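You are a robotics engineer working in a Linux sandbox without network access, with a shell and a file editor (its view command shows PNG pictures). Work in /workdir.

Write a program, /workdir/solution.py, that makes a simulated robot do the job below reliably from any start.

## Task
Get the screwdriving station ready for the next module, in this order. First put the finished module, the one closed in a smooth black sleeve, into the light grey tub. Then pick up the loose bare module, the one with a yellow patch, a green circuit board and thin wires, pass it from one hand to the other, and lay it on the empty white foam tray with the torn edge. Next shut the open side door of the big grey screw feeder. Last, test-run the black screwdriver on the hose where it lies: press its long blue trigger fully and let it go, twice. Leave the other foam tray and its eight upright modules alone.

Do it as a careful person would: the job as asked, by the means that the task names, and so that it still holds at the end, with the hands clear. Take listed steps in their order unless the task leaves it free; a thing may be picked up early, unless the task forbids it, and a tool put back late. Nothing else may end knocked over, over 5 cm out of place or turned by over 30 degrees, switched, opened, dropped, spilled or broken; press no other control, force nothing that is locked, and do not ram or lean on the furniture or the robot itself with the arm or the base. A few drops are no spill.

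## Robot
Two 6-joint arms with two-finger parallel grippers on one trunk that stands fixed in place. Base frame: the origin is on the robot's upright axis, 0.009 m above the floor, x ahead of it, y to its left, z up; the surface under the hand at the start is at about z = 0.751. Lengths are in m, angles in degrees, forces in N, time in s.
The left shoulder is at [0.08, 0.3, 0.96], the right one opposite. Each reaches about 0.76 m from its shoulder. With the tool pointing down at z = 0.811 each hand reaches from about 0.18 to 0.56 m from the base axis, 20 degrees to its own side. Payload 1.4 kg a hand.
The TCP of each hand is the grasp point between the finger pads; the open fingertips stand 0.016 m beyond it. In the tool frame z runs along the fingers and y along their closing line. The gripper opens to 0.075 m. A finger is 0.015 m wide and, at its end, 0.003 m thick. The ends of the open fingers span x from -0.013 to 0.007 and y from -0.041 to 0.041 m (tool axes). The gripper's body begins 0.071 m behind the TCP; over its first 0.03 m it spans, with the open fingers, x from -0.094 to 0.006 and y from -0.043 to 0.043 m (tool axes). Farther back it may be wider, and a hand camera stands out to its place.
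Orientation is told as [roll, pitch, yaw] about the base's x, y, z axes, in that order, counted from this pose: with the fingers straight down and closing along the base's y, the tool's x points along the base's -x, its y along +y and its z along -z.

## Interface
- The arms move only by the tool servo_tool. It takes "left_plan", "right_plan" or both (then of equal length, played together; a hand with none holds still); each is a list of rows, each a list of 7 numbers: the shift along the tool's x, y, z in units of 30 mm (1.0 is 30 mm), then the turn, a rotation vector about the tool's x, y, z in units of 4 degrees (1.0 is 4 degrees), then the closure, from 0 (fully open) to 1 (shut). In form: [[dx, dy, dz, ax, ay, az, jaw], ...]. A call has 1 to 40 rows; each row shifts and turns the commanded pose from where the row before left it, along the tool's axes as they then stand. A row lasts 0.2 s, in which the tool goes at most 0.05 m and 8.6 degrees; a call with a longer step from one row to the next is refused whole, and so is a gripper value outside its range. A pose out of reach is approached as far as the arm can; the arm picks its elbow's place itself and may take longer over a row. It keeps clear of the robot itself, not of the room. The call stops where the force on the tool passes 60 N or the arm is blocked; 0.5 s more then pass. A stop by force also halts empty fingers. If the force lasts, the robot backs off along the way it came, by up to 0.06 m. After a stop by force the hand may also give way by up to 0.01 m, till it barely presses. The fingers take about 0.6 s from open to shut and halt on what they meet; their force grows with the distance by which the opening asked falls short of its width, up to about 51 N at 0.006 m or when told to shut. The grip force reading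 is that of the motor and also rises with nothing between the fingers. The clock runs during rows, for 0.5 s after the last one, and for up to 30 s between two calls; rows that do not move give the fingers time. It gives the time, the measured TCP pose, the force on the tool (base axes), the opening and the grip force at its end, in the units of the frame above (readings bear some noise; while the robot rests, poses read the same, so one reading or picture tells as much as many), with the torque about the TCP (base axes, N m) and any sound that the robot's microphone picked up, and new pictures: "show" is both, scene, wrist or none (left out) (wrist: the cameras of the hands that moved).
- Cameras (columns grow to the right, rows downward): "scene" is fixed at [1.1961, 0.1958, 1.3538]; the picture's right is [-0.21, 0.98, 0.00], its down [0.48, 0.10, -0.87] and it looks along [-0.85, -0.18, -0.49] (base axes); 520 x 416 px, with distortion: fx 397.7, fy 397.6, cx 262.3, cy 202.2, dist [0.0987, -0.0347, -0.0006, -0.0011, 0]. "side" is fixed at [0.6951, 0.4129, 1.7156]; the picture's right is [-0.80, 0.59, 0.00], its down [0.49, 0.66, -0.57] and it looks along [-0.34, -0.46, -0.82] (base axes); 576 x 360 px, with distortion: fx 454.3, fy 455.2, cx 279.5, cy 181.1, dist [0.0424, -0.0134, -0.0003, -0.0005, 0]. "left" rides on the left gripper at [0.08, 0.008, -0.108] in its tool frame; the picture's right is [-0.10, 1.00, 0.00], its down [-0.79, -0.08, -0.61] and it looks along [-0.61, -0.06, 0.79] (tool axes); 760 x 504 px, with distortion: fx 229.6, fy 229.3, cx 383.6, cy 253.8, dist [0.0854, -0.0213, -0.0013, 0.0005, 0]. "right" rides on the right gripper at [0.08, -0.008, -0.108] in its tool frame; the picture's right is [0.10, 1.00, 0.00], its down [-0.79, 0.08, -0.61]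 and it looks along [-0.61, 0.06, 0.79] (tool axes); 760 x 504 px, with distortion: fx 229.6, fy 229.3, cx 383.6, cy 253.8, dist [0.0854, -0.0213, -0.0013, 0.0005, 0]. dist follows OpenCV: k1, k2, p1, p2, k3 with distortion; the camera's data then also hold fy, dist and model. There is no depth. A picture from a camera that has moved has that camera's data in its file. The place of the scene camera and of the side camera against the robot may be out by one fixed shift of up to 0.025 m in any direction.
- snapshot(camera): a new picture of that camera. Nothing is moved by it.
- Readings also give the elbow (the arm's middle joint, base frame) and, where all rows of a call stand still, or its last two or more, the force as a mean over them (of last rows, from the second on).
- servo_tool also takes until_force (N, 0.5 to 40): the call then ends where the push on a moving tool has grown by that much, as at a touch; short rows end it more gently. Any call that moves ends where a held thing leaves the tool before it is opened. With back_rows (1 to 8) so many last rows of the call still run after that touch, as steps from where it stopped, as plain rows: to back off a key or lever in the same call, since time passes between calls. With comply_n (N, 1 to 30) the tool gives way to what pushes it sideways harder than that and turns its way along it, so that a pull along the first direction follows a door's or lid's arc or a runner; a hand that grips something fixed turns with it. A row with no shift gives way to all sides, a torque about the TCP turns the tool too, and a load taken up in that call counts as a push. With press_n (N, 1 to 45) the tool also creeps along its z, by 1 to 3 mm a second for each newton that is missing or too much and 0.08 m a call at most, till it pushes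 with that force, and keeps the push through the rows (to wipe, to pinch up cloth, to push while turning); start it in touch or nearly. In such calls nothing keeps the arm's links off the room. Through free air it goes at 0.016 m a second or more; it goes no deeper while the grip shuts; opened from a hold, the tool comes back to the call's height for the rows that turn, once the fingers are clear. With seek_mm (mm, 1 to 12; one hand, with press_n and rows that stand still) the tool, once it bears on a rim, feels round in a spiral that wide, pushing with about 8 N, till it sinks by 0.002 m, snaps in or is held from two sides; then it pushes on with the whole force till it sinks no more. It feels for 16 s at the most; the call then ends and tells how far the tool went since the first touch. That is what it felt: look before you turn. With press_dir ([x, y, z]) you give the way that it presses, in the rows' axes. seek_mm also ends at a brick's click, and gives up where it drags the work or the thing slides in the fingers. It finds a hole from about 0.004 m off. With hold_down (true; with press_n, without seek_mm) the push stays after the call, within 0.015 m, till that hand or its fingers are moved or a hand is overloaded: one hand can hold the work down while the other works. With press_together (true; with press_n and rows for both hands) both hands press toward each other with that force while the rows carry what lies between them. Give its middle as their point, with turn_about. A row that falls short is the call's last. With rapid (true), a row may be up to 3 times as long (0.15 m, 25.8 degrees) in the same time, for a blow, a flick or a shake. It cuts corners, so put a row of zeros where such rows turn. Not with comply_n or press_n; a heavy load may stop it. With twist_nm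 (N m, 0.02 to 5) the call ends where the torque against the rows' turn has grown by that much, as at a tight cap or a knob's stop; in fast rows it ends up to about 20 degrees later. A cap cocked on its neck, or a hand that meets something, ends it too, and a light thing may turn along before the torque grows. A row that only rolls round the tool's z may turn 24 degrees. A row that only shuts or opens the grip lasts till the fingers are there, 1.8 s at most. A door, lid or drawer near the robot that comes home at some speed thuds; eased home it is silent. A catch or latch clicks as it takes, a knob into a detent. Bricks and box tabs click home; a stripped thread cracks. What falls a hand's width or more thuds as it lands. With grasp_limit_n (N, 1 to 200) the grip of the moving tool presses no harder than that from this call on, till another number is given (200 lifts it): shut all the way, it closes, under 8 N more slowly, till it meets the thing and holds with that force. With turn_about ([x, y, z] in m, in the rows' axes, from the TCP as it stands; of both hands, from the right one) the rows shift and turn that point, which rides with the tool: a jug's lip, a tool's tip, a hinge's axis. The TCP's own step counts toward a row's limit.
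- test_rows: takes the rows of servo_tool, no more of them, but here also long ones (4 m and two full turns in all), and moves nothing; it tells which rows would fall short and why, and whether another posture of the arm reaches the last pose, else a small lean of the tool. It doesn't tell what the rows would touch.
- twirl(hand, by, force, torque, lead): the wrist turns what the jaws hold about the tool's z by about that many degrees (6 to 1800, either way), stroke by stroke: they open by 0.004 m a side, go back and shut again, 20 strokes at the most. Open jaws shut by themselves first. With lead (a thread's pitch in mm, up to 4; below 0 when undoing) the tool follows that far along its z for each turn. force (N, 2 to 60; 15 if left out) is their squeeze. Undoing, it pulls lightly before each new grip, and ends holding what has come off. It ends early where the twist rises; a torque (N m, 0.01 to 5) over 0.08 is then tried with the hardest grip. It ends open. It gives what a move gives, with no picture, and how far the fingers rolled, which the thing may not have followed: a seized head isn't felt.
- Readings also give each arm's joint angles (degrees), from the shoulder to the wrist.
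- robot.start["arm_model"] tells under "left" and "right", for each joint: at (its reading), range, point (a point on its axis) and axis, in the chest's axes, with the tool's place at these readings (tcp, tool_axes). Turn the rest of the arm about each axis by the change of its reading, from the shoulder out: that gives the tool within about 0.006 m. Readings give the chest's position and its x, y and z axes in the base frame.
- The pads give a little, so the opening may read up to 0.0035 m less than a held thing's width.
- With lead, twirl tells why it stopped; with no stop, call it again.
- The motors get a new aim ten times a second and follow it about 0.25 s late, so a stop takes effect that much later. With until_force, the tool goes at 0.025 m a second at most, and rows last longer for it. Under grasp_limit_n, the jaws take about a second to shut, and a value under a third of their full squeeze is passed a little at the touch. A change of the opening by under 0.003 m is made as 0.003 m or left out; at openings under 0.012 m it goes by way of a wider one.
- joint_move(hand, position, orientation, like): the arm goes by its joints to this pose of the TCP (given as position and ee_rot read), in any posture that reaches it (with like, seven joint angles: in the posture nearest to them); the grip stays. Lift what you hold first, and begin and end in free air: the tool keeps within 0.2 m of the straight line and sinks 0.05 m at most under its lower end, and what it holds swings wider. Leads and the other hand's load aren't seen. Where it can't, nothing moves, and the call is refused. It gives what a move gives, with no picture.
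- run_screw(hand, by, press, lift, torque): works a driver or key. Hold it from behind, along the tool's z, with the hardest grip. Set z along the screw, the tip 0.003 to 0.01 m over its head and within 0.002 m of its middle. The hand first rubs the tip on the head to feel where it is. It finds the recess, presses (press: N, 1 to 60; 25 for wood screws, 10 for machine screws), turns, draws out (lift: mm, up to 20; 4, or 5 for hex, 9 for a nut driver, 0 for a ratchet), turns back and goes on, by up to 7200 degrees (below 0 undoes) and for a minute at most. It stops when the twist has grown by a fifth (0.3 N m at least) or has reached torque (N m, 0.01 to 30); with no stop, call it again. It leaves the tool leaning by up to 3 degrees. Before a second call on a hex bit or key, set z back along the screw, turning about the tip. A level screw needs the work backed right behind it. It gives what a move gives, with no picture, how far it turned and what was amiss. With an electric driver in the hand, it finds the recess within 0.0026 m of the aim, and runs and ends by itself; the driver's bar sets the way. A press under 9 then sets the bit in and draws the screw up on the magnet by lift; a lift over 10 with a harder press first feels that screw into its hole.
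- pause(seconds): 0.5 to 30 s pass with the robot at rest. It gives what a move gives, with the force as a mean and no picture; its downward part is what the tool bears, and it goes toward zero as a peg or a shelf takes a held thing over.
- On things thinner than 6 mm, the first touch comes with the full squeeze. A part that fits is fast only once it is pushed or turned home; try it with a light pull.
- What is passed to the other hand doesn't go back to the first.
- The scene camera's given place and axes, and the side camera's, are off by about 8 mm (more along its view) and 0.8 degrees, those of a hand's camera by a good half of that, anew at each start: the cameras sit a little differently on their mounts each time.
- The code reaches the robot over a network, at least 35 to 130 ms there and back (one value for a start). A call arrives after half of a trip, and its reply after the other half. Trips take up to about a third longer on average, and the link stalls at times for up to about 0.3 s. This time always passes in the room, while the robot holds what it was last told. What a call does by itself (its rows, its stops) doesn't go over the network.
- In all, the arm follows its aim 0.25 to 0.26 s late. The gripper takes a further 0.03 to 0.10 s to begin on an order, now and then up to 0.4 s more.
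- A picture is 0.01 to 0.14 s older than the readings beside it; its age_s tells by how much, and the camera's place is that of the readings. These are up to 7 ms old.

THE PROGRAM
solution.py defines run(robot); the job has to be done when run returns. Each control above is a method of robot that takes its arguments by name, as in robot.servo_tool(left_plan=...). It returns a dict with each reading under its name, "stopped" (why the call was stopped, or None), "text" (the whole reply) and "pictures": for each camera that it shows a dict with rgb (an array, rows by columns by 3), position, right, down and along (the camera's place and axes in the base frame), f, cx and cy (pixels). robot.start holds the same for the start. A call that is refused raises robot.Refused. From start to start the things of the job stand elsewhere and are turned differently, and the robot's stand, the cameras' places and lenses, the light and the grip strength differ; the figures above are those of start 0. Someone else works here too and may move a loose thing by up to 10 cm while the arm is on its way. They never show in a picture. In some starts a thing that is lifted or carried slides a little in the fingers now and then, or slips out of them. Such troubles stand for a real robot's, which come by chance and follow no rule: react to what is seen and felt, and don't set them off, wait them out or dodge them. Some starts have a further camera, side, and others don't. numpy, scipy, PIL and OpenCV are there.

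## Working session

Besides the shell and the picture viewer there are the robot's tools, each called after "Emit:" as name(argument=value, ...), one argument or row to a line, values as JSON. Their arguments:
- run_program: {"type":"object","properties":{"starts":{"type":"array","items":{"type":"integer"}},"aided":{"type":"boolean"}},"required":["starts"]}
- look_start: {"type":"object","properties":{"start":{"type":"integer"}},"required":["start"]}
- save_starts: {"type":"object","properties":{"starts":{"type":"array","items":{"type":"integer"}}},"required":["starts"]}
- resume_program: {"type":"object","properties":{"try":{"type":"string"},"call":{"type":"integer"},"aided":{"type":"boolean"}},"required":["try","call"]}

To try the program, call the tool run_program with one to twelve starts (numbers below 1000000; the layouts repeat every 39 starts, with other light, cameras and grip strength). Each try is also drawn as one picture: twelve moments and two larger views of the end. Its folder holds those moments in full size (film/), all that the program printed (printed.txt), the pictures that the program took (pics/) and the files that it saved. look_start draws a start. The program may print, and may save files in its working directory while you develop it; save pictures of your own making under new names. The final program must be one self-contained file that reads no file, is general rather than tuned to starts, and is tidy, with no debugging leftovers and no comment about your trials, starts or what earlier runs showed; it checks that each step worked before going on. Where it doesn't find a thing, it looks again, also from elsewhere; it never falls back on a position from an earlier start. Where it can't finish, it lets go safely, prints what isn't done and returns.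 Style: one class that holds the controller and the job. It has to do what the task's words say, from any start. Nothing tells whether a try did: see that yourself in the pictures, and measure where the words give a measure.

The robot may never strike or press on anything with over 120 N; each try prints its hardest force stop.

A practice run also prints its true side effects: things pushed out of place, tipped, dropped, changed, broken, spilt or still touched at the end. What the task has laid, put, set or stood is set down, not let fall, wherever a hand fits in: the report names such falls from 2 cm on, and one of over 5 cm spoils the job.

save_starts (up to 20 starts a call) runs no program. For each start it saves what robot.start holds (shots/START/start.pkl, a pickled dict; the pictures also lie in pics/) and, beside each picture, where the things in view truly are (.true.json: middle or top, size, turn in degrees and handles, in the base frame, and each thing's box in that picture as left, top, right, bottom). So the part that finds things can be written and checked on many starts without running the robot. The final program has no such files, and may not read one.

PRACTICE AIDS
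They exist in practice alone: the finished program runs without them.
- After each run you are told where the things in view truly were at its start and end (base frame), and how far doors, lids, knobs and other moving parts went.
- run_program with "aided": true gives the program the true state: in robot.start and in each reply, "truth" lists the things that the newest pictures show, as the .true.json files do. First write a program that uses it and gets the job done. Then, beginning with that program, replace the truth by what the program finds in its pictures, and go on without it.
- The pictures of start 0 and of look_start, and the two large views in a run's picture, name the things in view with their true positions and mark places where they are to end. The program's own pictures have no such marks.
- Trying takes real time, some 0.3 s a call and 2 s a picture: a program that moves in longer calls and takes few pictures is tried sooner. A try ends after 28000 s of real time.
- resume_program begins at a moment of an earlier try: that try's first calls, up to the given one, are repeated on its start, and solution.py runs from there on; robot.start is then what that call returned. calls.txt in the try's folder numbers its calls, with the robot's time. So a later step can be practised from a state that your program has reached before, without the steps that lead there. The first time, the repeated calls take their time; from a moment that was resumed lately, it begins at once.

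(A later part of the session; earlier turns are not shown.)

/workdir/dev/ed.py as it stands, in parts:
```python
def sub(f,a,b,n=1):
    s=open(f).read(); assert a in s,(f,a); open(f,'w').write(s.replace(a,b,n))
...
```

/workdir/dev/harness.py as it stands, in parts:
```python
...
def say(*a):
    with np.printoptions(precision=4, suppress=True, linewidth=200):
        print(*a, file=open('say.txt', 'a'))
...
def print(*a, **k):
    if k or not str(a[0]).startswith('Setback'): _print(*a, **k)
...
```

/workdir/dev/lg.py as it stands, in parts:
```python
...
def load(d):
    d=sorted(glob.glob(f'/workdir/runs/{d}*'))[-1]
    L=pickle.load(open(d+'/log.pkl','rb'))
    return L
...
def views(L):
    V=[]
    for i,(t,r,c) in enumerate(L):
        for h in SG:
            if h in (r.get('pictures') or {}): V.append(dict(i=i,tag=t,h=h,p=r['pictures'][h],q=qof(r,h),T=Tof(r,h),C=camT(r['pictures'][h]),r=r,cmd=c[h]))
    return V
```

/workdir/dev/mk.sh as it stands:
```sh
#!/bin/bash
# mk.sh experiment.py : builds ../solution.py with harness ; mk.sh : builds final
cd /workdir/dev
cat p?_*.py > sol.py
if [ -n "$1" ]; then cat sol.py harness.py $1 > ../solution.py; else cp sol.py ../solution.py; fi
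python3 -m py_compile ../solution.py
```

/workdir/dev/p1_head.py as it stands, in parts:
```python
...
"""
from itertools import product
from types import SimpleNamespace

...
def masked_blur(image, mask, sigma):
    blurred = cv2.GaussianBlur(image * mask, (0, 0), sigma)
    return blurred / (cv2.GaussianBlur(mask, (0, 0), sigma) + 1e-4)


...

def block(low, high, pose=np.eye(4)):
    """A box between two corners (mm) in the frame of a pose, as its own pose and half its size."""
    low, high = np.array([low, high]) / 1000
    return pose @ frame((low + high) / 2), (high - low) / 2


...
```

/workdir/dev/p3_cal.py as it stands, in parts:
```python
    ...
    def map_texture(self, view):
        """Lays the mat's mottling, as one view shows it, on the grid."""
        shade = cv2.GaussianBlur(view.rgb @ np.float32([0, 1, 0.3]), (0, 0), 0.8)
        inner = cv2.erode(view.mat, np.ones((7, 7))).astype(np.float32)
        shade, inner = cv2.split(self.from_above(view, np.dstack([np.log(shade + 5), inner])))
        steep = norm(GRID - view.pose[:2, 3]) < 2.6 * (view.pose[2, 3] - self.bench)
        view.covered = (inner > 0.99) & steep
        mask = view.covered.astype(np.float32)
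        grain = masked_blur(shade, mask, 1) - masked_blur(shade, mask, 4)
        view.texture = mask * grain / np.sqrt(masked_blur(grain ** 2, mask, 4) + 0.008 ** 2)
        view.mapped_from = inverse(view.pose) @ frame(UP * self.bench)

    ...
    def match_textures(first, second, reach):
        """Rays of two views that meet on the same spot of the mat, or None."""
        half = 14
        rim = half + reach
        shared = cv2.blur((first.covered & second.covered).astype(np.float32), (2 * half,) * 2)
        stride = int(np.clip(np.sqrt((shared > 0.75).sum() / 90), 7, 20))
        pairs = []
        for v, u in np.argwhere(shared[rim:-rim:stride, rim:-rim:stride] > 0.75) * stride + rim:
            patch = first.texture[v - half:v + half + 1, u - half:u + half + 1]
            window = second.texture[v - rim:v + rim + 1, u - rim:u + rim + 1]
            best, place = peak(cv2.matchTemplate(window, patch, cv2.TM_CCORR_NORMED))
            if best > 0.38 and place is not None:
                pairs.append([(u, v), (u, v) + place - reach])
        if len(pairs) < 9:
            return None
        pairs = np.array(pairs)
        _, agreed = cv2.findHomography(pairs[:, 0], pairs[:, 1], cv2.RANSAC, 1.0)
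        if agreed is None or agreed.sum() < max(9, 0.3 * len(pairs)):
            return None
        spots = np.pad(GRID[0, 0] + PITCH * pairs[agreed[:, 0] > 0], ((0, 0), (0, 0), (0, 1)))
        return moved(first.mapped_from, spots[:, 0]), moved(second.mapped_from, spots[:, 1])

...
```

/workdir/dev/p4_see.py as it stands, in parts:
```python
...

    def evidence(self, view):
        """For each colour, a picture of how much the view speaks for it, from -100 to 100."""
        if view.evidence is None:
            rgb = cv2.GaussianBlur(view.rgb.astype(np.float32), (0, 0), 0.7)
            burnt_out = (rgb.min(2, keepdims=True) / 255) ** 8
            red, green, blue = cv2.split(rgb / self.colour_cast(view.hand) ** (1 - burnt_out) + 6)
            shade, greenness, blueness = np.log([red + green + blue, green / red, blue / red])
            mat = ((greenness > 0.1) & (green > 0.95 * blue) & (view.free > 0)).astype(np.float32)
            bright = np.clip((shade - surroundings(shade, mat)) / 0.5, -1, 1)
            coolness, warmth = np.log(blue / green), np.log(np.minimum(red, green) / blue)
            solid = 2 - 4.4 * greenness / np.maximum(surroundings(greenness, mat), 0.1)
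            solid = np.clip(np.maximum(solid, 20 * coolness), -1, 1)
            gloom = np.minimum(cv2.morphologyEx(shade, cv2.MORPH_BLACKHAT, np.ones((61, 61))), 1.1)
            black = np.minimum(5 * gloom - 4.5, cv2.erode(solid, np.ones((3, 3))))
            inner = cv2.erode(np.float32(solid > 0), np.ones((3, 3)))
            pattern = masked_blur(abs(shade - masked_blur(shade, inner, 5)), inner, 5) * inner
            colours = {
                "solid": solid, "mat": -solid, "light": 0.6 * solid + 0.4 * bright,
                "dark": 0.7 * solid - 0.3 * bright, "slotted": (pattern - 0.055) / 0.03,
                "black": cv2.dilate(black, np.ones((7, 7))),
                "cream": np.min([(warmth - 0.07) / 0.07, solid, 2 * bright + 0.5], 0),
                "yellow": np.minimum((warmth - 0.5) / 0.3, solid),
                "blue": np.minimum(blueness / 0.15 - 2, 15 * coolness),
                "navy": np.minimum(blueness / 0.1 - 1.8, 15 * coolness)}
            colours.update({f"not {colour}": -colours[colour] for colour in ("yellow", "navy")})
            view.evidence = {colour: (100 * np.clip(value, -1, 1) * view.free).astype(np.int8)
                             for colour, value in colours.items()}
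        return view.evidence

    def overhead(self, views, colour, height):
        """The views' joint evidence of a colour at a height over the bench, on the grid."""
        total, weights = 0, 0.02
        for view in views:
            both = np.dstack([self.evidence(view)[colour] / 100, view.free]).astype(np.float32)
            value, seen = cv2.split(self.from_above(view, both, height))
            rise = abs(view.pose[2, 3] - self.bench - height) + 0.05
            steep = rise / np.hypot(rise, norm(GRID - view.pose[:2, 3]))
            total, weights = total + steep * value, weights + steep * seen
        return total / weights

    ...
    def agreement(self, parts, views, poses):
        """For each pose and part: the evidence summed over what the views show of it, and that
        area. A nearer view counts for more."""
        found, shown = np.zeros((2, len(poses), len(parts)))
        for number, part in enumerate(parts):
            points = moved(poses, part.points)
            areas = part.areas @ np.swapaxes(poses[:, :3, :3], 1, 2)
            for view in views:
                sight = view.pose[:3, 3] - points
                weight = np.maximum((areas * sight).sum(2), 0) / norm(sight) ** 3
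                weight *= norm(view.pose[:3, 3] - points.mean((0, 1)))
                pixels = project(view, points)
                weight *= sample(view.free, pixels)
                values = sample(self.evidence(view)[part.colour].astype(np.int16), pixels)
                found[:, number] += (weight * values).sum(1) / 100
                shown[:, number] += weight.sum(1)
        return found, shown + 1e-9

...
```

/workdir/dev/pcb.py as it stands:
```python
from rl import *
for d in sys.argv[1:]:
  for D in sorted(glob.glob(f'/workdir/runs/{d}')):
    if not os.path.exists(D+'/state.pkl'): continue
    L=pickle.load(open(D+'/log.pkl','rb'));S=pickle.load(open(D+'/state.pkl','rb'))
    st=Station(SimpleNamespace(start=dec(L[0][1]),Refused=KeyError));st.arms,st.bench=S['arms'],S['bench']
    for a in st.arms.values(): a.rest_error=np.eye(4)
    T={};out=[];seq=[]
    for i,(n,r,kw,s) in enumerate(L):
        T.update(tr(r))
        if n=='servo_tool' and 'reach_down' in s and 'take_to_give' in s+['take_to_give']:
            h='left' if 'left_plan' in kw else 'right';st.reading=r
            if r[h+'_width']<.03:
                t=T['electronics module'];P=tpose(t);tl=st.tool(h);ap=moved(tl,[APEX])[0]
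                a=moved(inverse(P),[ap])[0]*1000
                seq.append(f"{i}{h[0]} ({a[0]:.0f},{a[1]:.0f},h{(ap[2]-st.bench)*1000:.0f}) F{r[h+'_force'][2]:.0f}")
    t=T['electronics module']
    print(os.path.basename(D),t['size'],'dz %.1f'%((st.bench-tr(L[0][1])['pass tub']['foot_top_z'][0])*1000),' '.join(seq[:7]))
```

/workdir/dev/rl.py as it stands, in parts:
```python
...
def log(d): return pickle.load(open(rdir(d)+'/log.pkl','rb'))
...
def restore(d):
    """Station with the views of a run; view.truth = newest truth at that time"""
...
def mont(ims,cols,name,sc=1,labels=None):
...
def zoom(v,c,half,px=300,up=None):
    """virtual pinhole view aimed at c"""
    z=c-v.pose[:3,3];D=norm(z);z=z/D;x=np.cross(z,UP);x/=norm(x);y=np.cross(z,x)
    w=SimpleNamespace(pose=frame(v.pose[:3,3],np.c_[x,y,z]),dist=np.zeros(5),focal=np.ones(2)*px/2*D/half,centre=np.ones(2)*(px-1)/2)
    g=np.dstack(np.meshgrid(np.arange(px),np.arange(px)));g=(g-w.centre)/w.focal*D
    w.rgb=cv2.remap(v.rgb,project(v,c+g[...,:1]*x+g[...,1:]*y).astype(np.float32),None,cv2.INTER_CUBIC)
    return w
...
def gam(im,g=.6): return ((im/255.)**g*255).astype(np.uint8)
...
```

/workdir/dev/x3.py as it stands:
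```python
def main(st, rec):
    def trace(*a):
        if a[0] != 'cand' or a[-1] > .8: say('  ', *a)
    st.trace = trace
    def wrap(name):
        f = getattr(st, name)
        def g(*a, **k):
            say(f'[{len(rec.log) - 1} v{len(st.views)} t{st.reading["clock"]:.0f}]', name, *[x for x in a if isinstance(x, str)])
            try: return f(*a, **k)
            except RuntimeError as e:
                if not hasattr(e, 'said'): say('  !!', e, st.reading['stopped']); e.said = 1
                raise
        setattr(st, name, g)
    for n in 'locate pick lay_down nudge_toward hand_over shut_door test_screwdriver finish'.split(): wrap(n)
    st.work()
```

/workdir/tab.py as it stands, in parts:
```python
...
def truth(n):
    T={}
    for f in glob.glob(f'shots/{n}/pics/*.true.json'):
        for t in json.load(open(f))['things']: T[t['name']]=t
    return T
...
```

View /workdir/v/o.png

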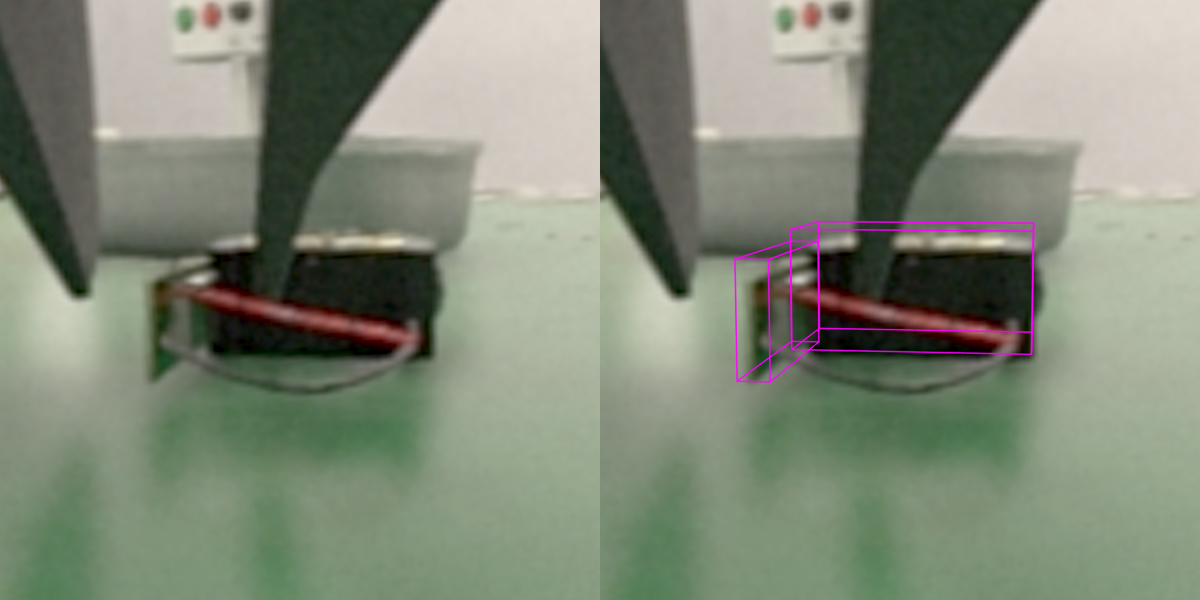

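```bash
cd /workdir/dev; cat ed.py; cat > e.py <<'E'
from ed import *
sub('p1_head.py','from itertools import product\n','import zlib\nfrom functools import lru_cache\nfrom itertools import product\n')
sub('p1_head.py','''def block(low, high''','''def packed(image):
    """A picture of values from -1 to 1 in little memory."""
    return zlib.compress((100 * np.clip(image, -1, 1)).astype(np.int8).tobytes(), 1), image.shape


@lru_cache(maxsize=40)
def unpacked(data, shape):
    """A packed picture again, in hundredths."""
    return np.frombuffer(zlib.decompress(data), np.int8).reshape(shape).astype(np.int16)


def block(low, high''')
sub('p4_see.py','''    def evidence(self, view):
        """For each colour, a picture of how much the view speaks for it, from -100 to 100."""''','''    def evidence(self, view, colour):
        """A picture of how much a view speaks for a colour, from -100 to 100."""''')
sub('p4_see.py','''            colours.update({f"not {colour}": -colours[colour] for colour in ("yellow", "navy")})
            view.evidence = {colour: (100 * np.clip(value, -1, 1) * view.free).astype(np.int8)
                             for colour, value in colours.items()}
        return view.evidence
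''','''            colours.update({f"not {name}": -colours[name] for name in ("yellow", "navy")})
            view.evidence = {name: packed(value * view.free) for name, value in colours.items()}
        return unpacked(*view.evidence[colour])
''')
sub('p4_see.py','self.evidence(view)[colour] / 100','self.evidence(view, colour) / 100')
sub('p4_see.py','self.evidence(view)[part.colour].astype(np.int16)','self.evidence(view, part.colour)')
sub('p3_cal.py','''        view.texture = mask * grain / np.sqrt(masked_blur(grain ** 2, mask, 4) + 0.008 ** 2)
''','''        strength = np.sqrt(masked_blur(grain ** 2, mask, 4) + 0.008 ** 2)
        view.texture = np.rint(24 * mask * np.clip(grain / strength, -5, 5)).astype(np.int8)
''')
sub('p3_cal.py','''        pairs = []
        for v, u''','''        pairs, (source, target) = [], np.float32([first.texture, second.texture])
        for v, u''')
sub('p3_cal.py','patch = first.texture[','patch = source[')
sub('p3_cal.py','window = second.texture[','window = target[')
E
python3 e.py; grep -n "evidence(" p*.py; ./mk.sh x3.py; python3 rep.py 027_start81
```

```text
def sub(f,a,b,n=1):
    s=open(f).read(); assert a in s,(f,a); open(f,'w').write(s.replace(a,b,n))
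def between(f,a,b,new):
    s=open(f).read(); i=s.index(a); j=s.index(b,i+1) if b else len(s); open(f,'w').write(s[:i]+new+s[j:])
p4_see.py:11:    def evidence(self, view, colour):
p4_see.py:43:            both = np.dstack([self.evidence(view, colour) / 100, view.free]).astype(np.float32)
p4_see.py:70:                values = sample(self.evidence(view, part.colour), pixels)
base 40 log 23
12 ['survey', 'calibrate', 'take_view'] anon 65 peak 65 cpu 1
24 ['go', 'follow', 'send'] anon 76 peak 105 cpu 1
36 ['go', 'follow', 'send'] anon 156 peak 188 cpu 17
48 ['slide', 'follow', 'send'] anon 136 peak 191 cpu 32
Setback: the sleeved module didn't come down.diverged at 53
```

```bash
cd /workdir/runs; grep -H '!!' 0[12]*/say.txt | sed 's/\/say.txt://' | cut -c1-120 | sort | uniq -c | awk '{$1=$1};1' | tail -50; cd ../dev; python3 rev.py '027*' | cut -c1-260 | grep -v "^ *$"
```

```text
13 010_start1 !! there is no place to look from None
14 010_start22 !! there is no place to look from None
12 011_start1 !! the bare module is not where it was None
1 011_start1 !! the fingers didn't close on the bare module None
1 012_start11 !! the bare module is not where it was None
3 012_start2 !! the bare module is not where it was None
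1 013_start10 !! the screwdriver is not where it was None
13 013_start10 !! the trigger didn't click None
1 013_start29 !! the screwdriver is not where it was None
1 013_start29 !! the trigger didn't click None
1 013_start31 !! the trigger didn't click None
14 013_start35 !! the trigger didn't click None
1 013_start5 !! the bare module is not where it was None
1 013_start5 !! the other hand can't get at the module None
7 013_start5 !! the trigger didn't click None
1 017_start10 !! the fingers didn't get over the trigger None
1 017_start10 !! the screwdriver is not where it was None
5 017_start10 !! the trigger didn't click None
7 017_start10 !! the trigger doesn't give None
2 017_start29 !! the fingers didn't get over the trigger None
3 017_start29 !! the screwdriver is not where it was None
5 017_start29 !! the trigger didn't click None
4 017_start29 !! the trigger doesn't give None
1 017_start35 !! the fingers didn't get over the trigger None
2 017_start35 !! the screwdriver is not where it was None
2 017_start35 !! the trigger didn't click None
1 021_start10 !! the fingers didn't get over the trigger None
5 021_start10 !! the trigger didn't click None
8 021_start10 !! the trigger doesn't give None
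1 021_start13 !! the sleeved module is nowhere to be seen None
5 021_start35 !! the trigger didn't click None
9 021_start35 !! the trigger doesn't give None
1 021_start50 !! the fingers didn't get over the trigger None
1 021_start68 !! the sleeved module is not where it was None
1 023_start18 !! the bare module is not where it was None
1 023_start18 !! the feeder's door is not to be seen None
1 025_start25 !! the sleeved module is not where it was None
5 025_start25 !! the sleeved module is nowhere to be seen None
5 025_start25 !! the tub is nowhere to be seen None
1 025_start28 !! the other hand can't get at the module None
1 025_start30 !! the sleeved module is nowhere to be seen None
3 025_start30 !! the tray is nowhere to be seen None
2 025_start30 !! the tub is nowhere to be seen None
1 025_start32 !! the fingers didn't get around the bare module None
5 025_start32 !! the left hand didn't get where it was going None
1 027_start83 !! the bare module is not where it was None
5 027_start84 !! the bare module is not where it was None
4 027_start84 !! the fingers didn't get around the bare module None
1 027_start86 !! the other hand can't get at the module None
1 027_start87 !! the bare module is not where it was None
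== 027_start78
   c.sleev 0.83/0; grip 33,2,34; c.tub 0.86/0; h.sleev 0.26; c.bare 0.55/3; holding 0.65,0.61; in hand 0.9,0.81; c.tray 0.9/8; h.bare 0.85; door 40/1.10,-2/1.17; c.screw 0.87/2
   39:locate>look_at l F18 | 87:lay_down>travel r F18 | 108:attempt>shut_door ['click']Traceback (most recent call last):
  File "/workdir/dev/rev.py", line 5, in <module>
    L=pickle.load(open(D+'/log.pkl','rb'));print('==',os.path.basename(D));last='';ev=[];vals={}
                  ~~~~^^^^^^^^^^^^^^^^^^^
FileNotFoundError: [Errno 2] No such file or directory: '/workdir/runs/027_start79/log.pkl'
```

Emit:
run_program(
  starts=[84,237,279,364,406,453],
  aided=true,
)

```text
start 84: the program ran to its end; ended at 285 s after 146 calls; force stops 0; side effects: none; picture: runs/029_start84/film.png
truly, at the start (base frame, m): sleeved module middle [0.437, -0.017, 0.767], turned -61.0 degrees; pass tub middle [0.479, 0.243, 0.777], turned 100.0 degrees; electronics module middle [0.32, 0.088, 0.768], turned -147.0 degrees; torn foam tray middle [0.675, 0.124, 0.766], turned -58.0 degrees; separator door middle [0.705, -0.126, 0.973], turned to 33.0 degrees (shut 0.0, open 110.0); screwdriver trigger middle [0.522, -0.181, 0.801], turned to -0.0 degrees (shut 0.0, open 3.0); screwdriver direction switch middle [0.472, -0.216, 0.799], slid to -0.004 (shut -0.004, open 0.004); clear screw tube middle [0.583, -0.178, 0.822]; screwdriver hose bundle middle [0.597, -0.294, 0.766]; auto-feed screwdriver middle [0.564, -0.131, 0.781], turned -141.0 degrees; tape strip middle [0.624, 0.196, 0.759], turned -92.0 degrees; round sticker middle [0.672, 0.259, 0.759], turned -21.0 degrees; feeder power switch middle [0.661, -0.298, 1.074], turned to 24.0 degrees (shut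 -24.0, open 24.0); vibration dial middle [0.689, -0.228, 1.067], turned to 0.0 degrees (shut -110.0, open 110.0); counter reset button middle [0.73, -0.287, 1.06], slid to -0.0 (shut 0.0, open 0.002); screw feeder middle [0.793, -0.276, 0.909], turned -175.0 degrees
truly, at the end (base frame, m): sleeved module middle [0.481, 0.246, 0.772], turned 10.0 degrees; pass tub middle [0.479, 0.243, 0.777], turned 100.0 degrees; electronics module middle [0.521, 0.079, 0.768], turned -47.0 degrees; torn foam tray middle [0.675, 0.124, 0.766], turned -58.0 degrees; separator door middle [0.699, -0.161, 0.973], turned to 0.0 degrees (shut 0.0, open 110.0); screwdriver trigger middle [0.522, -0.181, 0.801], turned to -0.0 degrees (shut 0.0, open 3.0); screwdriver direction switch middle [0.472, -0.216, 0.799], slid to -0.004 (shut -0.004, open 0.004)
truly, parts that move: separator door turns from 0 (shut) to 110 (open) degrees: 33 at the start, 0 to 33 on the way, 0 at the end; screwdriver trigger turns from 0 (shut) to 3 (open) degrees: -0 at the start, -0 to 3.4 on the way, -0 at the end; screwdriver direction switch slides from -4 (shut) to 4 (open) mm: -4 at the start, -4 to -4 on the way, -4 at the end; feeder power switch turns from -24 (shut) to 24 (open) degrees: 24 at the start, 24 to 24 on the way, 24 at the end; vibration dial turns from -110 (shut) to 110 (open) degrees: 0 at the start, 0 to 0 on the way, -0 at the end; counter reset button slides from 0 (shut) to 2 (open) mm: -0 at the start, -0 to -0 on the way, -0 at the end; manual feed button slides from 0 (shut) to 2 (open) mm: -0 at the start, -0 to -0 on the way, -0 at the end; change bit button slides from 0 (shut) to 2 (open) mm: -0 at the start, -0 to -0 on the way, -0 at the end
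The job is done.

start 237: the program ran to its end; ended at 445 s after 224 calls; force stops 0; side effects: none; picture: runs/029_start237/film.png
truly, at the start (base frame, m): sleeved module middle [0.356, -0.103, 0.775], turned -61.0 degrees; pass tub middle [0.373, 0.246, 0.784], turned 95.0 degrees; electronics module middle [0.447, 0.105, 0.775], turned 139.0 degrees; torn foam tray middle [0.685, 0.033, 0.774], turned 93.0 degrees; separator door middle [0.628, -0.204, 0.981], turned to 40.0 degrees (shut 0.0, open 110.0); screwdriver trigger middle [0.441, -0.266, 0.809], turned to -0.0 degrees (shut 0.0, open 3.0); screwdriver direction switch middle [0.391, -0.301, 0.806], slid to -0.004 (shut -0.004, open 0.004); auto-feed screwdriver middle [0.483, -0.216, 0.788], turned -141.0 degrees; clear screw tube middle [0.502, -0.263, 0.829]; screwdriver hose bundle middle [0.514, -0.384, 0.774]; round sticker middle [0.591, 0.173, 0.767], turned -21.0 degrees; tape strip middle [0.543, 0.11, 0.767], turned -92.0 degrees; feeder power switch middle [0.581, -0.384, 1.081], turned to 24.0 degrees (shut -24.0, open 24.0); vibration dial middle [0.608, -0.313, 1.075], turned to 0.0 degrees (shut -110.0, open 110.0); screw feeder middle [0.713, -0.361, 0.917], turned -175.0 degrees; counter reset button middle [0.649, -0.372, 1.068], slid to -0.0 (shut 0.0, open 0.002)
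truly, at the end (base frame, m): sleeved module middle [0.373, 0.248, 0.779], turned 10.0 degrees; pass tub middle [0.373, 0.246, 0.784], turned 95.0 degrees; electronics module middle [0.691, 0.036, 0.787], turned -23.0 degrees; torn foam tray middle [0.685, 0.033, 0.774], turned 93.0 degrees; separator door middle [0.618, -0.246, 0.981], turned to -0.0 degrees (shut 0.0, open 110.0); screwdriver trigger middle [0.441, -0.266, 0.809], turned to -0.0 degrees (shut 0.0, open 3.0); screwdriver direction switch middle [0.391, -0.301, 0.806], slid to -0.004 (shut -0.004, open 0.004); screwdriver hose bundle middle [0.514, -0.384, 0.774]; feeder power switch middle [0.581, -0.384, 1.081], turned to 24.0 degrees (shut -24.0, open 24.0); clear screw tube middle [0.502, -0.263, 0.83]; auto-feed screwdriver middle [0.483, -0.216, 0.788], turned -141.0 degrees; module holder middle [0.532, 0.684, 0.783], turned -88.0 degrees; vibration dial middle [0.608, -0.313, 1.075], turned to -0.0 degrees (shut -110.0, open 110.0)
truly, parts that move: separator door turns from 0 (shut) to 110 (open) degrees: 40 at the start, -0 to 40 on the way, -0 at the end; screwdriver trigger turns from 0 (shut) to 3 (open) degrees: -0 at the start, -0 to 3.4 on the way, -0 at the end; screwdriver direction switch slides from -4 (shut) to 4 (open) mm: -4 at the start, -4 to -4 on the way, -4 at the end; feeder power switch turns from -24 (shut) to 24 (open) degrees: 24 at the start, 24 to 24 on the way, 24 at the end; vibration dial turns from -110 (shut) to 110 (open) degrees: 0 at the start, 0 to 0 on the way, -0 at the end; counter reset button slides from 0 (shut) to 2 (open) mm: -0 at the start, -0 to -0 on the way, -0 at the end; manual feed button slides from 0 (shut) to 2 (open) mm: -0 at the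 start, -0 to -0 on the way, -0 at the end; change bit button slides from 0 (shut) to 2 (open) mm: -0 at the start, -0 to -0 on the way, -0 at the end
The job is done.

start 279: the program ran to its end; ended at 327 s after 167 calls; force stops 0; side effects: none; picture: runs/029_start279/film.png
truly, at the start (base frame, m): sleeved module middle [0.437, -0.017, 0.767], turned -61.0 degrees; pass tub middle [0.479, 0.243, 0.777], turned 100.0 degrees; electronics module middle [0.32, 0.088, 0.768], turned -147.0 degrees; torn foam tray middle [0.675, 0.124, 0.766], turned -58.0 degrees; separator door middle [0.705, -0.126, 0.973], turned to 33.0 degrees (shut 0.0, open 110.0); screwdriver trigger middle [0.522, -0.181, 0.801], turned to -0.0 degrees (shut 0.0, open 3.0); screwdriver direction switch middle [0.472, -0.216, 0.799], slid to -0.004 (shut -0.004, open 0.004); screwdriver hose bundle middle [0.597, -0.294, 0.766]; clear screw tube middle [0.583, -0.178, 0.822]; auto-feed screwdriver middle [0.564, -0.131, 0.781], turned -141.0 degrees; tape strip middle [0.624, 0.196, 0.759], turned -92.0 degrees; round sticker middle [0.672, 0.259, 0.759], turned -21.0 degrees; feeder power switch middle [0.661, -0.298, 1.074], turned to 24.0 degrees (shut -24.0, open 24.0); vibration dial middle [0.689, -0.228, 1.067], turned to 0.0 degrees (shut -110.0, open 110.0); counter reset button middle [0.73, -0.287, 1.061], slid to -0.0 (shut 0.0, open 0.002); screw feeder middle [0.793, -0.276, 0.909], turned -175.0 degrees
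truly, at the end (base frame, m): sleeved module middle [0.478, 0.245, 0.772], turned 11.0 degrees; pass tub middle [0.479, 0.243, 0.777], turned 100.0 degrees; electronics module middle [0.686, 0.139, 0.782], turned 2.0 degrees; torn foam tray middle [0.675, 0.124, 0.766], turned -58.0 degrees; separator door middle [0.699, -0.161, 0.973], turned to 0.0 degrees (shut 0.0, open 110.0); screwdriver trigger middle [0.522, -0.181, 0.801], turned to -0.0 degrees (shut 0.0, open 3.0); screwdriver direction switch middle [0.472, -0.216, 0.799], slid to -0.004 (shut -0.004, open 0.004)
truly, parts that move: separator door turns from 0 (shut) to 110 (open) degrees: 33 at the start, 0 to 33 on the way, 0 at the end; screwdriver trigger turns from 0 (shut) to 3 (open) degrees: -0 at the start, -0 to 3.4 on the way, -0 at the end; screwdriver direction switch slides from -4 (shut) to 4 (open) mm: -4 at the start, -4 to -4 on the way, -4 at the end; feeder power switch turns from -24 (shut) to 24 (open) degrees: 24 at the start, 24 to 24 on the way, 24 at the end; vibration dial turns from -110 (shut) to 110 (open) degrees: 0 at the start, 0 to 0 on the way, -0 at the end; counter reset button slides from 0 (shut) to 2 (open) mm: -0 at the start, -0 to -0 on the way, -0 at the end; manual feed button slides from 0 (shut) to 2 (open) mm: -0 at the start, -0 to -0 on the way, -0 at the end; change bit button slides from 0 (shut) to 2 (open) mm: -0 at the start, -0 to -0 on the way, -0 at the end
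The job is done.

start 364: the program ran to its end; ended at 250 s after 131 calls; force stops 0; side effects: none; picture: runs/029_start364/film.png
truly, at the start (base frame, m): sleeved module middle [0.328, -0.193, 0.769], turned -66.0 degrees; pass tub middle [0.402, -0.016, 0.776], turned -75.0 degrees; electronics module middle [0.264, -0.033, 0.769], turned -124.0 degrees; torn foam tray middle [0.604, -0.068, 0.768], turned 9.0 degrees; separator door middle [0.594, -0.311, 0.974], turned to 45.4 degrees (shut 0.0, open 110.0); screwdriver trigger middle [0.4, -0.363, 0.803], turned to -0.0 degrees (shut 0.0, open 3.0); screwdriver direction switch middle [0.347, -0.394, 0.8], slid to -0.004 (shut -0.004, open 0.004); auto-feed screwdriver middle [0.445, -0.316, 0.782], turned -146.0 degrees; clear screw tube middle [0.461, -0.364, 0.823]; screwdriver hose bundle middle [0.457, -0.483, 0.768]; round sticker middle [0.583, 0.064, 0.761], turned -26.0 degrees; vibration dial middle [0.563, -0.423, 1.069], turned to 0.0 degrees (shut -110.0, open 110.0); module holder middle [0.564, 0.577, 0.774], turned -93.0 degrees; tape strip middle [0.531, 0.005, 0.761], turned -96.0 degrees; feeder power switch middle [0.53, -0.491, 1.075], turned to 24.0 degrees (shut -24.0, open 24.0); screw feeder middle [0.663, -0.479, 0.91], turned -179.0 degrees
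truly, at the end (base frame, m): sleeved module middle [0.399, -0.013, 0.773], turned 22.0 degrees; pass tub middle [0.401, -0.012, 0.776], turned -75.0 degrees; electronics module middle [0.263, -0.025, 0.769], turned -109.0 degrees; torn foam tray middle [0.604, -0.068, 0.768], turned 9.0 degrees; separator door middle [0.594, -0.311, 0.974], turned to 45.4 degrees (shut 0.0, open 110.0); screwdriver trigger middle [0.4, -0.363, 0.803], turned to -0.0 degrees (shut 0.0, open 3.0); screwdriver direction switch middle [0.347, -0.394, 0.8], slid to -0.004 (shut -0.004, open 0.004); clear screw tube middle [0.461, -0.364, 0.823]; screwdriver hose bundle middle [0.457, -0.483, 0.768]; auto-feed screwdriver middle [0.445, -0.316, 0.782], turned -146.0 degrees; feeder power switch middle [0.53, -0.491, 1.075], turned to 24.0 degrees (shut -24.0, open 24.0); vibration dial middle [0.563, -0.423, 1.069], turned to 0.0 degrees (shut -110.0, open 110.0); counter reset button middle [0.599, -0.484, 1.062], slid to -0.0 (shut 0.0, open 0.002); module holder middle [0.564, 0.577, 0.774], turned -93.0 degrees; screw feeder middle [0.663, -0.479, 0.91], turned -179.0 degrees
truly, parts that move: separator door turns from 0 (shut) to 110 (open) degrees: 45.4 at the start, 45.4 to 45.4 on the way, 45.4 at the end; screwdriver trigger turns from 0 (shut) to 3 (open) degrees: -0 at the start, -0 to -0 on the way, -0 at the end; screwdriver direction switch slides from -4 (shut) to 4 (open) mm: -4 at the start, -4 to -4 on the way, -4 at the end; vibration dial turns from -110 (shut) to 110 (open) degrees: 0 at the start, 0 to 0 on the way, 0 at the end; feeder power switch turns from -24 (shut) to 24 (open) degrees: 24 at the start, 24 to 24 on the way, 24 at the end; counter reset button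 slides from 0 (shut) to 2 (open) mm: -0 at the start, -0 to -0 on the way, -0 at the end; manual feed button slides from 0 (shut) to 2 (open) mm: -0 at the start, -0 to -0 on the way, -0 at the end; change bit button slides from 0 (shut) to 2 (open) mm: -0 at the start, -0 to -0 on the way, -0 at the end
Not done: pass the bare module over and lay it on the tray; shut the feeder's door; test-run the screwdriver twice

start 406: the program ran to its end; ended at 486 s after 203 calls; force stops 0; side effects: none; picture: runs/029_start406/film.png
truly, at the start (base frame, m): sleeved module middle [0.352, -0.131, 0.766], turned -63.0 degrees; pass tub middle [0.538, 0.168, 0.773], turned -10.0 degrees; electronics module middle [0.351, 0.083, 0.766], turned 116.0 degrees; torn foam tray middle [0.758, -0.078, 0.764], turned 113.0 degrees; separator door middle [0.621, -0.24, 0.971], turned to 40.0 degrees (shut 0.0, open 110.0); screwdriver trigger middle [0.433, -0.297, 0.8], turned to -0.0 degrees (shut 0.0, open 3.0); screwdriver direction switch middle [0.382, -0.331, 0.797], slid to -0.004 (shut -0.004, open 0.004); auto-feed screwdriver middle [0.476, -0.248, 0.779], turned -143.0 degrees; clear screw tube middle [0.494, -0.295, 0.82]; screwdriver hose bundle middle [0.507, -0.419, 0.765]; round sticker middle [0.595, 0.138, 0.757], turned -23.0 degrees; tape strip middle [0.545, 0.077, 0.757], turned -93.0 degrees; feeder power switch middle [0.569, -0.418, 1.072], turned to 24.0 degrees (shut -24.0, open 24.0); vibration dial middle [0.599, -0.349, 1.065], turned to 0.0 degrees (shut -110.0, open 110.0); counter reset button middle [0.638, -0.408, 1.059], slid to -0.0 (shut 0.0, open 0.002); screw feeder middle [0.702, -0.399, 0.907], turned -176.0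 degrees
truly, at the end (base frame, m): sleeved module middle [0.535, 0.164, 0.77], turned 71.0 degrees; pass tub middle [0.538, 0.168, 0.773], turned -10.0 degrees; electronics module middle [0.735, -0.063, 0.78], turned 11.0 degrees; torn foam tray middle [0.758, -0.078, 0.764], turned 113.0 degrees; separator door middle [0.61, -0.282, 0.971], turned to 0.0 degrees (shut 0.0, open 110.0); screwdriver trigger middle [0.433, -0.297, 0.8], turned to -0.0 degrees (shut 0.0, open 3.0); screwdriver direction switch middle [0.382, -0.331, 0.797], slid to -0.004 (shut -0.004, open 0.004); screwdriver hose bundle middle [0.507, -0.419, 0.765]; clear screw tube middle [0.494, -0.295, 0.82]; feeder power switch middle [0.569, -0.418, 1.072], turned to 24.0 degrees (shut -24.0, open 24.0); auto-feed screwdriver middle [0.476, -0.248, 0.779], turned -143.0 degrees; vibration dial middle [0.599, -0.349, 1.065], turned to -0.0 degrees (shut -110.0, open 110.0); module holder middle [0.55, 0.65, 0.772], turned -90.0 degrees; counter reset button middle [0.638, -0.408, 1.059], slid to -0.0 (shut 0.0, open 0.002)
truly, parts that move: separator door turns from 0 (shut) to 110 (open) degrees: 40 at the start, 0 to 40 on the way, 0 at the end; screwdriver trigger turns from 0 (shut) to 3 (open) degrees: -0 at the start, -0 to 3.4 on the way, -0 at the end; screwdriver direction switch slides from -4 (shut) to 4 (open) mm: -4 at the start, -4 to -4 on the way, -4 at the end; feeder power switch turns from -24 (shut) to 24 (open) degrees: 24 at the start, 24 to 24 on the way, 24 at the end; vibration dial turns from -110 (shut) to 110 (open) degrees: 0 at the start, 0 to 0 on the way, -0 at the end; counter reset button slides from 0 (shut) to 2 (open) mm: -0 at the start, -0 to -0 on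 the way, -0 at the end; manual feed button slides from 0 (shut) to 2 (open) mm: -0 at the start, -0 to -0 on the way, -0 at the end; change bit button slides from 0 (shut) to 2 (open) mm: -0 at the start, -0 to -0 on the way, -0 at the end
The job is done.

start 453: the program ran to its end; ended at 211 s after 97 calls; force stops 0; side effects: module tipped; module was dropped, not set down; picture: runs/029_start453/film.png
truly, at the start (base frame, m): sleeved module middle [0.335, -0.152, 0.773], turned -58.0 degrees; pass tub middle [0.495, 0.119, 0.782], turned -96.0 degrees; electronics module middle [0.333, -0.017, 0.773], turned -154.0 degrees; torn foam tray middle [0.684, 0.038, 0.771], turned -58.0 degrees; separator door middle [0.61, -0.243, 0.978], turned to 33.0 degrees (shut 0.0, open 110.0); screwdriver trigger middle [0.431, -0.31, 0.807], turned to -0.0 degrees (shut 0.0, open 3.0); screwdriver direction switch middle [0.383, -0.348, 0.804], slid to -0.004 (shut -0.004, open 0.004); auto-feed screwdriver middle [0.469, -0.257, 0.786], turned -138.0 degrees; clear screw tube middle [0.492, -0.302, 0.827]; round sticker middle [0.552, 0.139, 0.764], turned -18.0 degrees; screwdriver hose bundle middle [0.514, -0.426, 0.772]; tape strip middle [0.509, 0.073, 0.764], turned -88.0 degrees; vibration dial middle [0.601, -0.346, 1.072], turned to 0.0 degrees (shut -110.0, open 110.0); feeder power switch middle [0.578, -0.418, 1.079], turned to 24.0 degrees (shut -24.0, open 24.0); module holder middle [0.461, 0.644, 0.78], turned -85.0 degrees; reject tub middle [0.684, 0.535, 0.782], turned -84.0 degrees
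truly, at the end (base frame, m): sleeved module middle [0.501, 0.122, 0.777], turned -9.0 degrees; pass tub middle [0.496, 0.125, 0.782], turned -96.0 degrees; electronics module middle [0.559, 0.045, 0.773], turned 145.0 degrees; torn foam tray middle [0.684, 0.038, 0.771], turned -58.0 degrees; separator door middle [0.61, -0.243, 0.978], turned to 33.0 degrees (shut 0.0, open 110.0); screwdriver trigger middle [0.431, -0.31, 0.807], turned to -0.0 degrees (shut 0.0, open 3.0); screwdriver direction switch middle [0.383, -0.348, 0.804], slid to -0.004 (shut -0.004, open 0.004); clear screw tube middle [0.492, -0.302, 0.827]; screwdriver hose bundle middle [0.514, -0.426, 0.772]; auto-feed screwdriver middle [0.469, -0.257, 0.786], turned -138.0 degrees; feeder power switch middle [0.578, -0.418, 1.079], turned to 24.0 degrees (shut -24.0, open 24.0); vibration dial middle [0.601, -0.346, 1.072], turned to 0.0 degrees (shut -110.0, open 110.0); counter reset button middle [0.645, -0.402, 1.066], slid to -0.0 (shut 0.0, open 0.002)
truly, parts that move: separator door turns from 0 (shut) to 110 (open) degrees: 33 at the start, 33 to 33 on the way, 33 at the end; screwdriver trigger turns from 0 (shut) to 3 (open) degrees: -0 at the start, -0 to -0 on the way, -0 at the end; screwdriver direction switch slides from -4 (shut) to 4 (open) mm: -4 at the start, -4 to -4 on the way, -4 at the end; vibration dial turns from -110 (shut) to 110 (open) degrees: 0 at the start, 0 to 0 on the way, 0 at the end; feeder power switch turns from -24 (shut) to 24 (open) degrees: 24 at the start, 24 to 24 on the way, 24 at the end; counter reset button slides from 0 (shut) to 2 (open) mm: -0 at the start, -0 to -0 on the way, -0 at the end; manual feed button slides from 0 (shut) to 2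 (open) mm: -0 at the start, -0 to -0 on the way, -0 at the end; change bit button slides from 0 (shut) to 2 (open) mm: -0 at the start, -0 to -0 on the way, -0 at the end
Not done: pass the bare module over and lay it on the tray; shut the feeder's door; test-run the screwdriver twice
```

```bash
cd /workdir/dev; python3 rev.py '029*' | cut -c1-300 | grep -v "^ *$"; grep -H cpu ../runs/029*/say.txt;  python3 pcb.py '029*'
```

```text
== 029_start237
   c.sleev 0.21/34,0.8/2,0.45/7,0.78/2; h.sleev -1,-1,-0.97,-0.98,-0.92,-1,0.78; grip 35,35,20,3,35; c.tub 0.91/5,0.86/7; c.bare 0.75/1,0.57/3; h.bare -1,0.67; holding 0.62,0.78; in hand 0.93,0.93; c.tray 0.88/4; door 37/0.86,-1/0.95; c.screw 0.89/5
   :!! fault mode 0 ('sleeved module', None, 'travel', 1)
   40 v16 t75:!! the sleeved module is not where it was None
   59 v21 t131:!! FAULT at 60 7 17
   59 v21 t131:!! the sleeved module is not in the left hand None
   73 v26 t160:!! the sleeved module is not where it was None
   172:attempt>shut_door>servo_tool ['click']
== 029_start279
   c.sleev 0.82/0; grip 34,2,2,35; c.tub 0.88/7; h.sleev 0.19; c.bare 0.52/2,0.47/3; holding 0.78,0.28,0.68,0.63; h.bare -1,0.7; in hand 0.94,0.92; c.tray 0.82/11; door 34/1.02,-3/1.03; c.screw 0.91/2
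   :!! fault mode 1 ('bare module', True, 'travel', 1)
   74 v22 t140:!! FAULT at 75 6 15
   74 v22 t140:!! the bare module is not in the right hand None
   127:attempt>shut_door>servo_tool ['click']
== 029_start364
   c.sleev 0.83/2; grip 35,2; c.tub 0.65/5; h.sleev 0.69; c.bare 0.43/4; holding 0.57,0.53,0.72,0.76,0.73,0.74,0.7,0.47; in hand 0,0,0,0.7,0,0
   :!! fault mode 3 ('bare module', True, 'pick', 1)
   63 v19 t119:!! FAULT at 75 2 6
   76 v21 t145:!! the module is not to be seen in the hand None
   83 v25 t156:!! the module is not to be seen in the hand None
   91 v29 t170:!! the module is not to be seen in the hand None
   99 v33 t184:!! the other hand can't get at the module None
   107 v37 t198:!! the module is not to be seen in the hand None
   115 v41 t216:!! the module is not to be seen in the hand None
   58:set_fingers>hold_still>servo_tool pass tub moved 4
== 029_start406
   c.sleev 0.83/1; grip 33,1,35; c.tub 0.84/9; h.sleev 0.63; h.bare -1,0.74; c.bare 0.33/0; holding 0.73,0.93; in hand 0.87,0.76; c.tray 0.85/6; door 39/0.99,-1/1.15; c.screw 0.89/1
   :!! fault mode 4 ('bare module', True, 'travel', 0)
   76 v25 t174:!! the bare module is nowhere to be seen None
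   117 v39 t320:!! FAULT at 118 3 8
   75:locate>look_at>servo_tool l F17 | 156:attempt>shut_door>servo_tool l F19 | 157:attempt>shut_door>servo_tool ['click']
== 029_start453
   c.sleev 0.84/0; grip 34,2,35; c.tub 0.82/5; h.sleev 0.3; c.bare 0.29/2; holding 0.73,0.9; in hand 0.93,0.93; c.tray 0.9/5; h.bare -0.52,-0.82,-0.82,-0.82,-0.82
   :!! fault mode 5 ('bare module', False, 'travel', 2)
   85 v26 t172:!! FAULT at 87 13 19
   85 v26 t172:!! the bare module is not in the left hand None
   55:set_fingers>hold_still>servo_tool pass tub moved 6
== 029_start84
   c.sleev 0.84/0; grip 34,2,35; c.tub 0.87/6; h.sleev 0.6; c.bare 0.4/2; holding 0.72,0.7; in hand 0.87,0.86; c.tray 0.78/10; h.bare 0.12; door 30/1.02,-2/1.15; c.screw 0.91/1
   :!! fault mode 2 ('bare module', False, 'travel', 1)
   85 v26 t166:!! FAULT at 87 8 18
   85 v26 t166:!! the bare module is not in the left hand None
   99:see_door>look_at>servo_tool l F17 | 109:shut_door>press>servo_tool ['click']
../runs/029_start237/say.txt:cpu 77.74274025999999 425636 265392
../runs/029_start279/say.txt:cpu 53.604873728 389104 242704
../runs/029_start364/say.txt:cpu 48.516467096 358772 254616
../runs/029_start406/say.txt:cpu 141.428787788 435504 326072
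../runs/029_start453/say.txt:cpu 47.161914277 309408 209048
../runs/029_start84/say.txt:cpu 48.689532999 370036 218448
029_start237 [0.062, 0.035, 0.018] dz 0.9 128r (7,-22,h28) F2 129r (5,-22,h6) F2 130r (6,-20,h1) F2 131r (3,-23,h1) F1 132r (3,-22,h2) F0 133r (3,-22,h3) F-1
029_start279 [0.062, 0.035, 0.018] dz -4.3 67r (5,-15,h29) F2 68r (5,-15,h5) F3 69r (5,-14,h2) F2 70r (1,-18,h5) F0 83r (7,-15,h27) F3 84r (5,-15,h5) F3 85r (5,-15,h2) F2
029_start364 [0.062, 0.035, 0.018] dz 1.4 67r (14,-18,h27) F2 68r (13,-17,h3) F4 69r (13,-17,h3) F2 70r (13,-18,h3) F1 71r (13,-17,h3) F4 72r (13,-18,h2) F7
029_start406 [0.062, 0.035, 0.018] dz 2.4 107l (4,-16,h31) F4 108l (4,-15,h28) F1 109l (4,-16,h5) F3 110l (3,-13,h3) F2 111l (0,-14,h3) F2 112l (-2,-17,h5) F1 113l (-2,-16,h5) F1
029_start453 [0.062, 0.035, 0.018] dz -0.7 64r (9,-20,h27) F2 65r (8,-20,h3) F2 66r (9,-20,h1) F2 67r (6,-22,h3) F1
029_start84 [0.062, 0.035, 0.018] dz -3.3 62r (6,-15,h29) F2 63r (5,-17,h5) F2 64r (6,-16,h2) F4 65r (5,-15,h2) F2 66r (1,-17,h3) F2 67r (1,-17,h3) F2
```

```bash
cd /workdir/dev; tail -22 ../runs/029_start453/say.txt | cut -c1-140; echo; sed -n '/v22 /,/v37 /p' ../runs/029_start406/say.txt | head -30 | cut -c1-140; cat > t.py <<'E'
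from rl import *
st=restore('029_start453');print(st.truth['electronics module']);print(st.things['bare module'])
W=[];E=[]
for D in sorted(glob.glob('/workdir/runs/02[3-9]*')):
    if not os.path.exists(D+'/log.pkl'): continue
    w=[round(float(l.split()[2])*1000,1) for l in open(D+'/say.txt') if 'holding' in l]
    L=pickle.load(open(D+'/log.pkl','rb'))
    e=[round(r[('left' if 'left_plan' in kw else 'right')+'_width']*1000,1) for n,r,kw,s in L if 'press' in s and n=='servo_tool']
    print(os.path.basename(D)[9:],w[:4],e[:1],end='; ')
E
python3 t.py
```

```text
[96 v29 t197] locate bare module
   in holder bare module -0.8186834079969324
   cand bare module [0.574 0.03 ] 1.5 0.66 1.04
   cand bare module [0.574 0.03 ] 1.5 0.7 0.99
   cand bare module [0.574 0.03 ] 1.5 0.72 1.19
[96 v29 t197] locate bare module
   in holder bare module -0.8186834079969324
   cand bare module [0.574 0.03 ] 1.5 0.66 1.04
   cand bare module [0.574 0.03 ] 1.5 0.7 0.99
   cand bare module [0.574 0.03 ] 1.5 0.71 1.19
[96 v29 t197] locate bare module
   in holder bare module -0.8186834079969324
   cand bare module [0.574 0.03 ] 1.5 0.66 1.04
   cand bare module [0.574 0.03 ] 1.5 0.7 0.98
   cand bare module [0.574 0.03 ] 1.5 0.71 1.19
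[96 v29 t197] locate bare module
   in holder bare module -0.8186834079969324
   cand bare module [0.574 0.03 ] 1.5 0.66 1.01
   cand bare module [0.574 0.03 ] 1.5 0.7 0.99
   cand bare module [0.574 0.03 ] 1.5 0.71 1.19
[96 v29 t197] finish
cpu 47.161914277 309408 209048

[66 v22 t155] locate tub
   cand tub [0.538 0.164] 1.02 0.97 1.35
[66 v22 t155] lay_down left tub
   confirm tub 0.84 8.9 0.92
[72 v23 t170] locate sleeved module
   in holder sleeved module 0.6315933894261397
[76 v25 t174] locate bare module
  !! the bare module is nowhere to be seen None
[99 v35 t288] locate bare module
   in holder bare module -1.0
   cand bare module [0.422 0.082] 1.56 0.79 1.27
   cand bare module [0.422 0.082] 1.56 0.48 0.83
   cand bare module [0.422 0.082] 1.56 0.65 1.02
   cand bare module [0.422 0.082] 1.56 0.71 1.18
[103 v37 t295] pick left
{'name': 'electronics module', 'centre': [0.559, 0.045, 0.773], 'size': [0.062, 0.035, 0.018], 'yaw': 145.0, 'tilt': 180, 'foot_top_z': [0.764, 0.782]}
[[-0.8033 -0.      0.5956  0.5572]
 [-0.5956  0.     -0.8033  0.018 ]
 [ 0.     -1.     -0.      0.7808]
 [ 0.      0.      0.      1.    ]]
13 [1.9, 1.9] [0.0]; 14 [1.7, 1.7] [0.0]; 15 [1.9, 1.9] [0.0]; 16 [1.8, 1.8] [0.0]; 17 [1.9, 1.9] [0.0]; 18 [1.7, 1.7] [0.0]; 21 [1.8, 1.8] [0.0]; 23 [1.8, 1.8] [0.0]; 10 [] []; 18 [] []; 2 [] []; 35 [] []; 24 [1.7, 1.7] [0.0]; 25 [] []; 26 [1.8, 1.8] [0.0]; 27 [2.0, 2.0] [0.0]; 28 [1.8, 1.8, 1.8, 1.8] [0.0]; 30 [1.9, 1.9] [0.0]; 32 [] []; 35 [2.0, 2.0] [0.0]; 25 [2.1, 2.1] [0.0]; 30 [1.9, 1.9] [0.0]; 32 [1.9, 1.9] [0.0]; 33 [1.7, 1.7] [0.0]; 34 [1.6, 1.6] [0.0]; 36 [2.0, 2.0] [0.0]; 37 [1.9, 1.9] [0.0]; 38 [2.2, 2.2] [0.0]; 78 [2.1, 2.1] [0.0]; 80 [1.7, 1.7] [0.0]; 81 [3.1, 3.1] [0.0]; 82 [1.8, 1.8] [0.0]; 83 [1.7, 1.7] [0.0]; 84 [] []; 85 [1.9, 1.9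] [0.0]; 87 [1.8, 1.8] [0.0]; 237 [2.6, 2.6] [0.0]; 279 [1.7, 0.0, 1.7, 1.7] [0.0]; 364 [0.0, 0.0, 0.0, 0.0] []; 406 [1.4, 1.4] [0.0]; 453 [1.9, 1.9] []; 84 [1.8, 1.8] [0.0]; 
```

```bash
cd /workdir/dev; cat > t.py <<'E'
from rl import *
ims=[];lab=[]
st=restore('029_start453')
for v in st.views[-2:]:
    w=zoom(v,np.array(v.truth['electronics module']['centre']),.05,300);ims.append(gam(w.rgb));lab.append('453')
def add(st,ks,name):
    for k in ks:
        v=st.views[k];c=np.array(v.truth[name]['centre']);ims.append(gam(zoom(v,c,.09,300).rgb));lab.append(k)
        e=((st.evidence(v,'black')+100)*1.27).astype(np.uint8);v2=SimpleNamespace(**{**vars(v),'rgb':np.dstack([e]*3)});ims.append(zoom(v2,c,.09,300).rgb);lab.append('black')
st=restore('029_start279');add(st,[19],'pass tub');add(st,[20],'pass tub')
st=restore('029_start84');add(st,[27,28],'torn foam tray')
mont(ims,4,'o',labels=lab)
E
python3 t.py; grep -n "v1[89] \|v2[01] " ../runs/029_start279/say.txt
```

```text
24:[59 v18 t112] locate sleeved module
26:[63 v20 t118] locate bare module
28:[63 v20 t118] pick right
```

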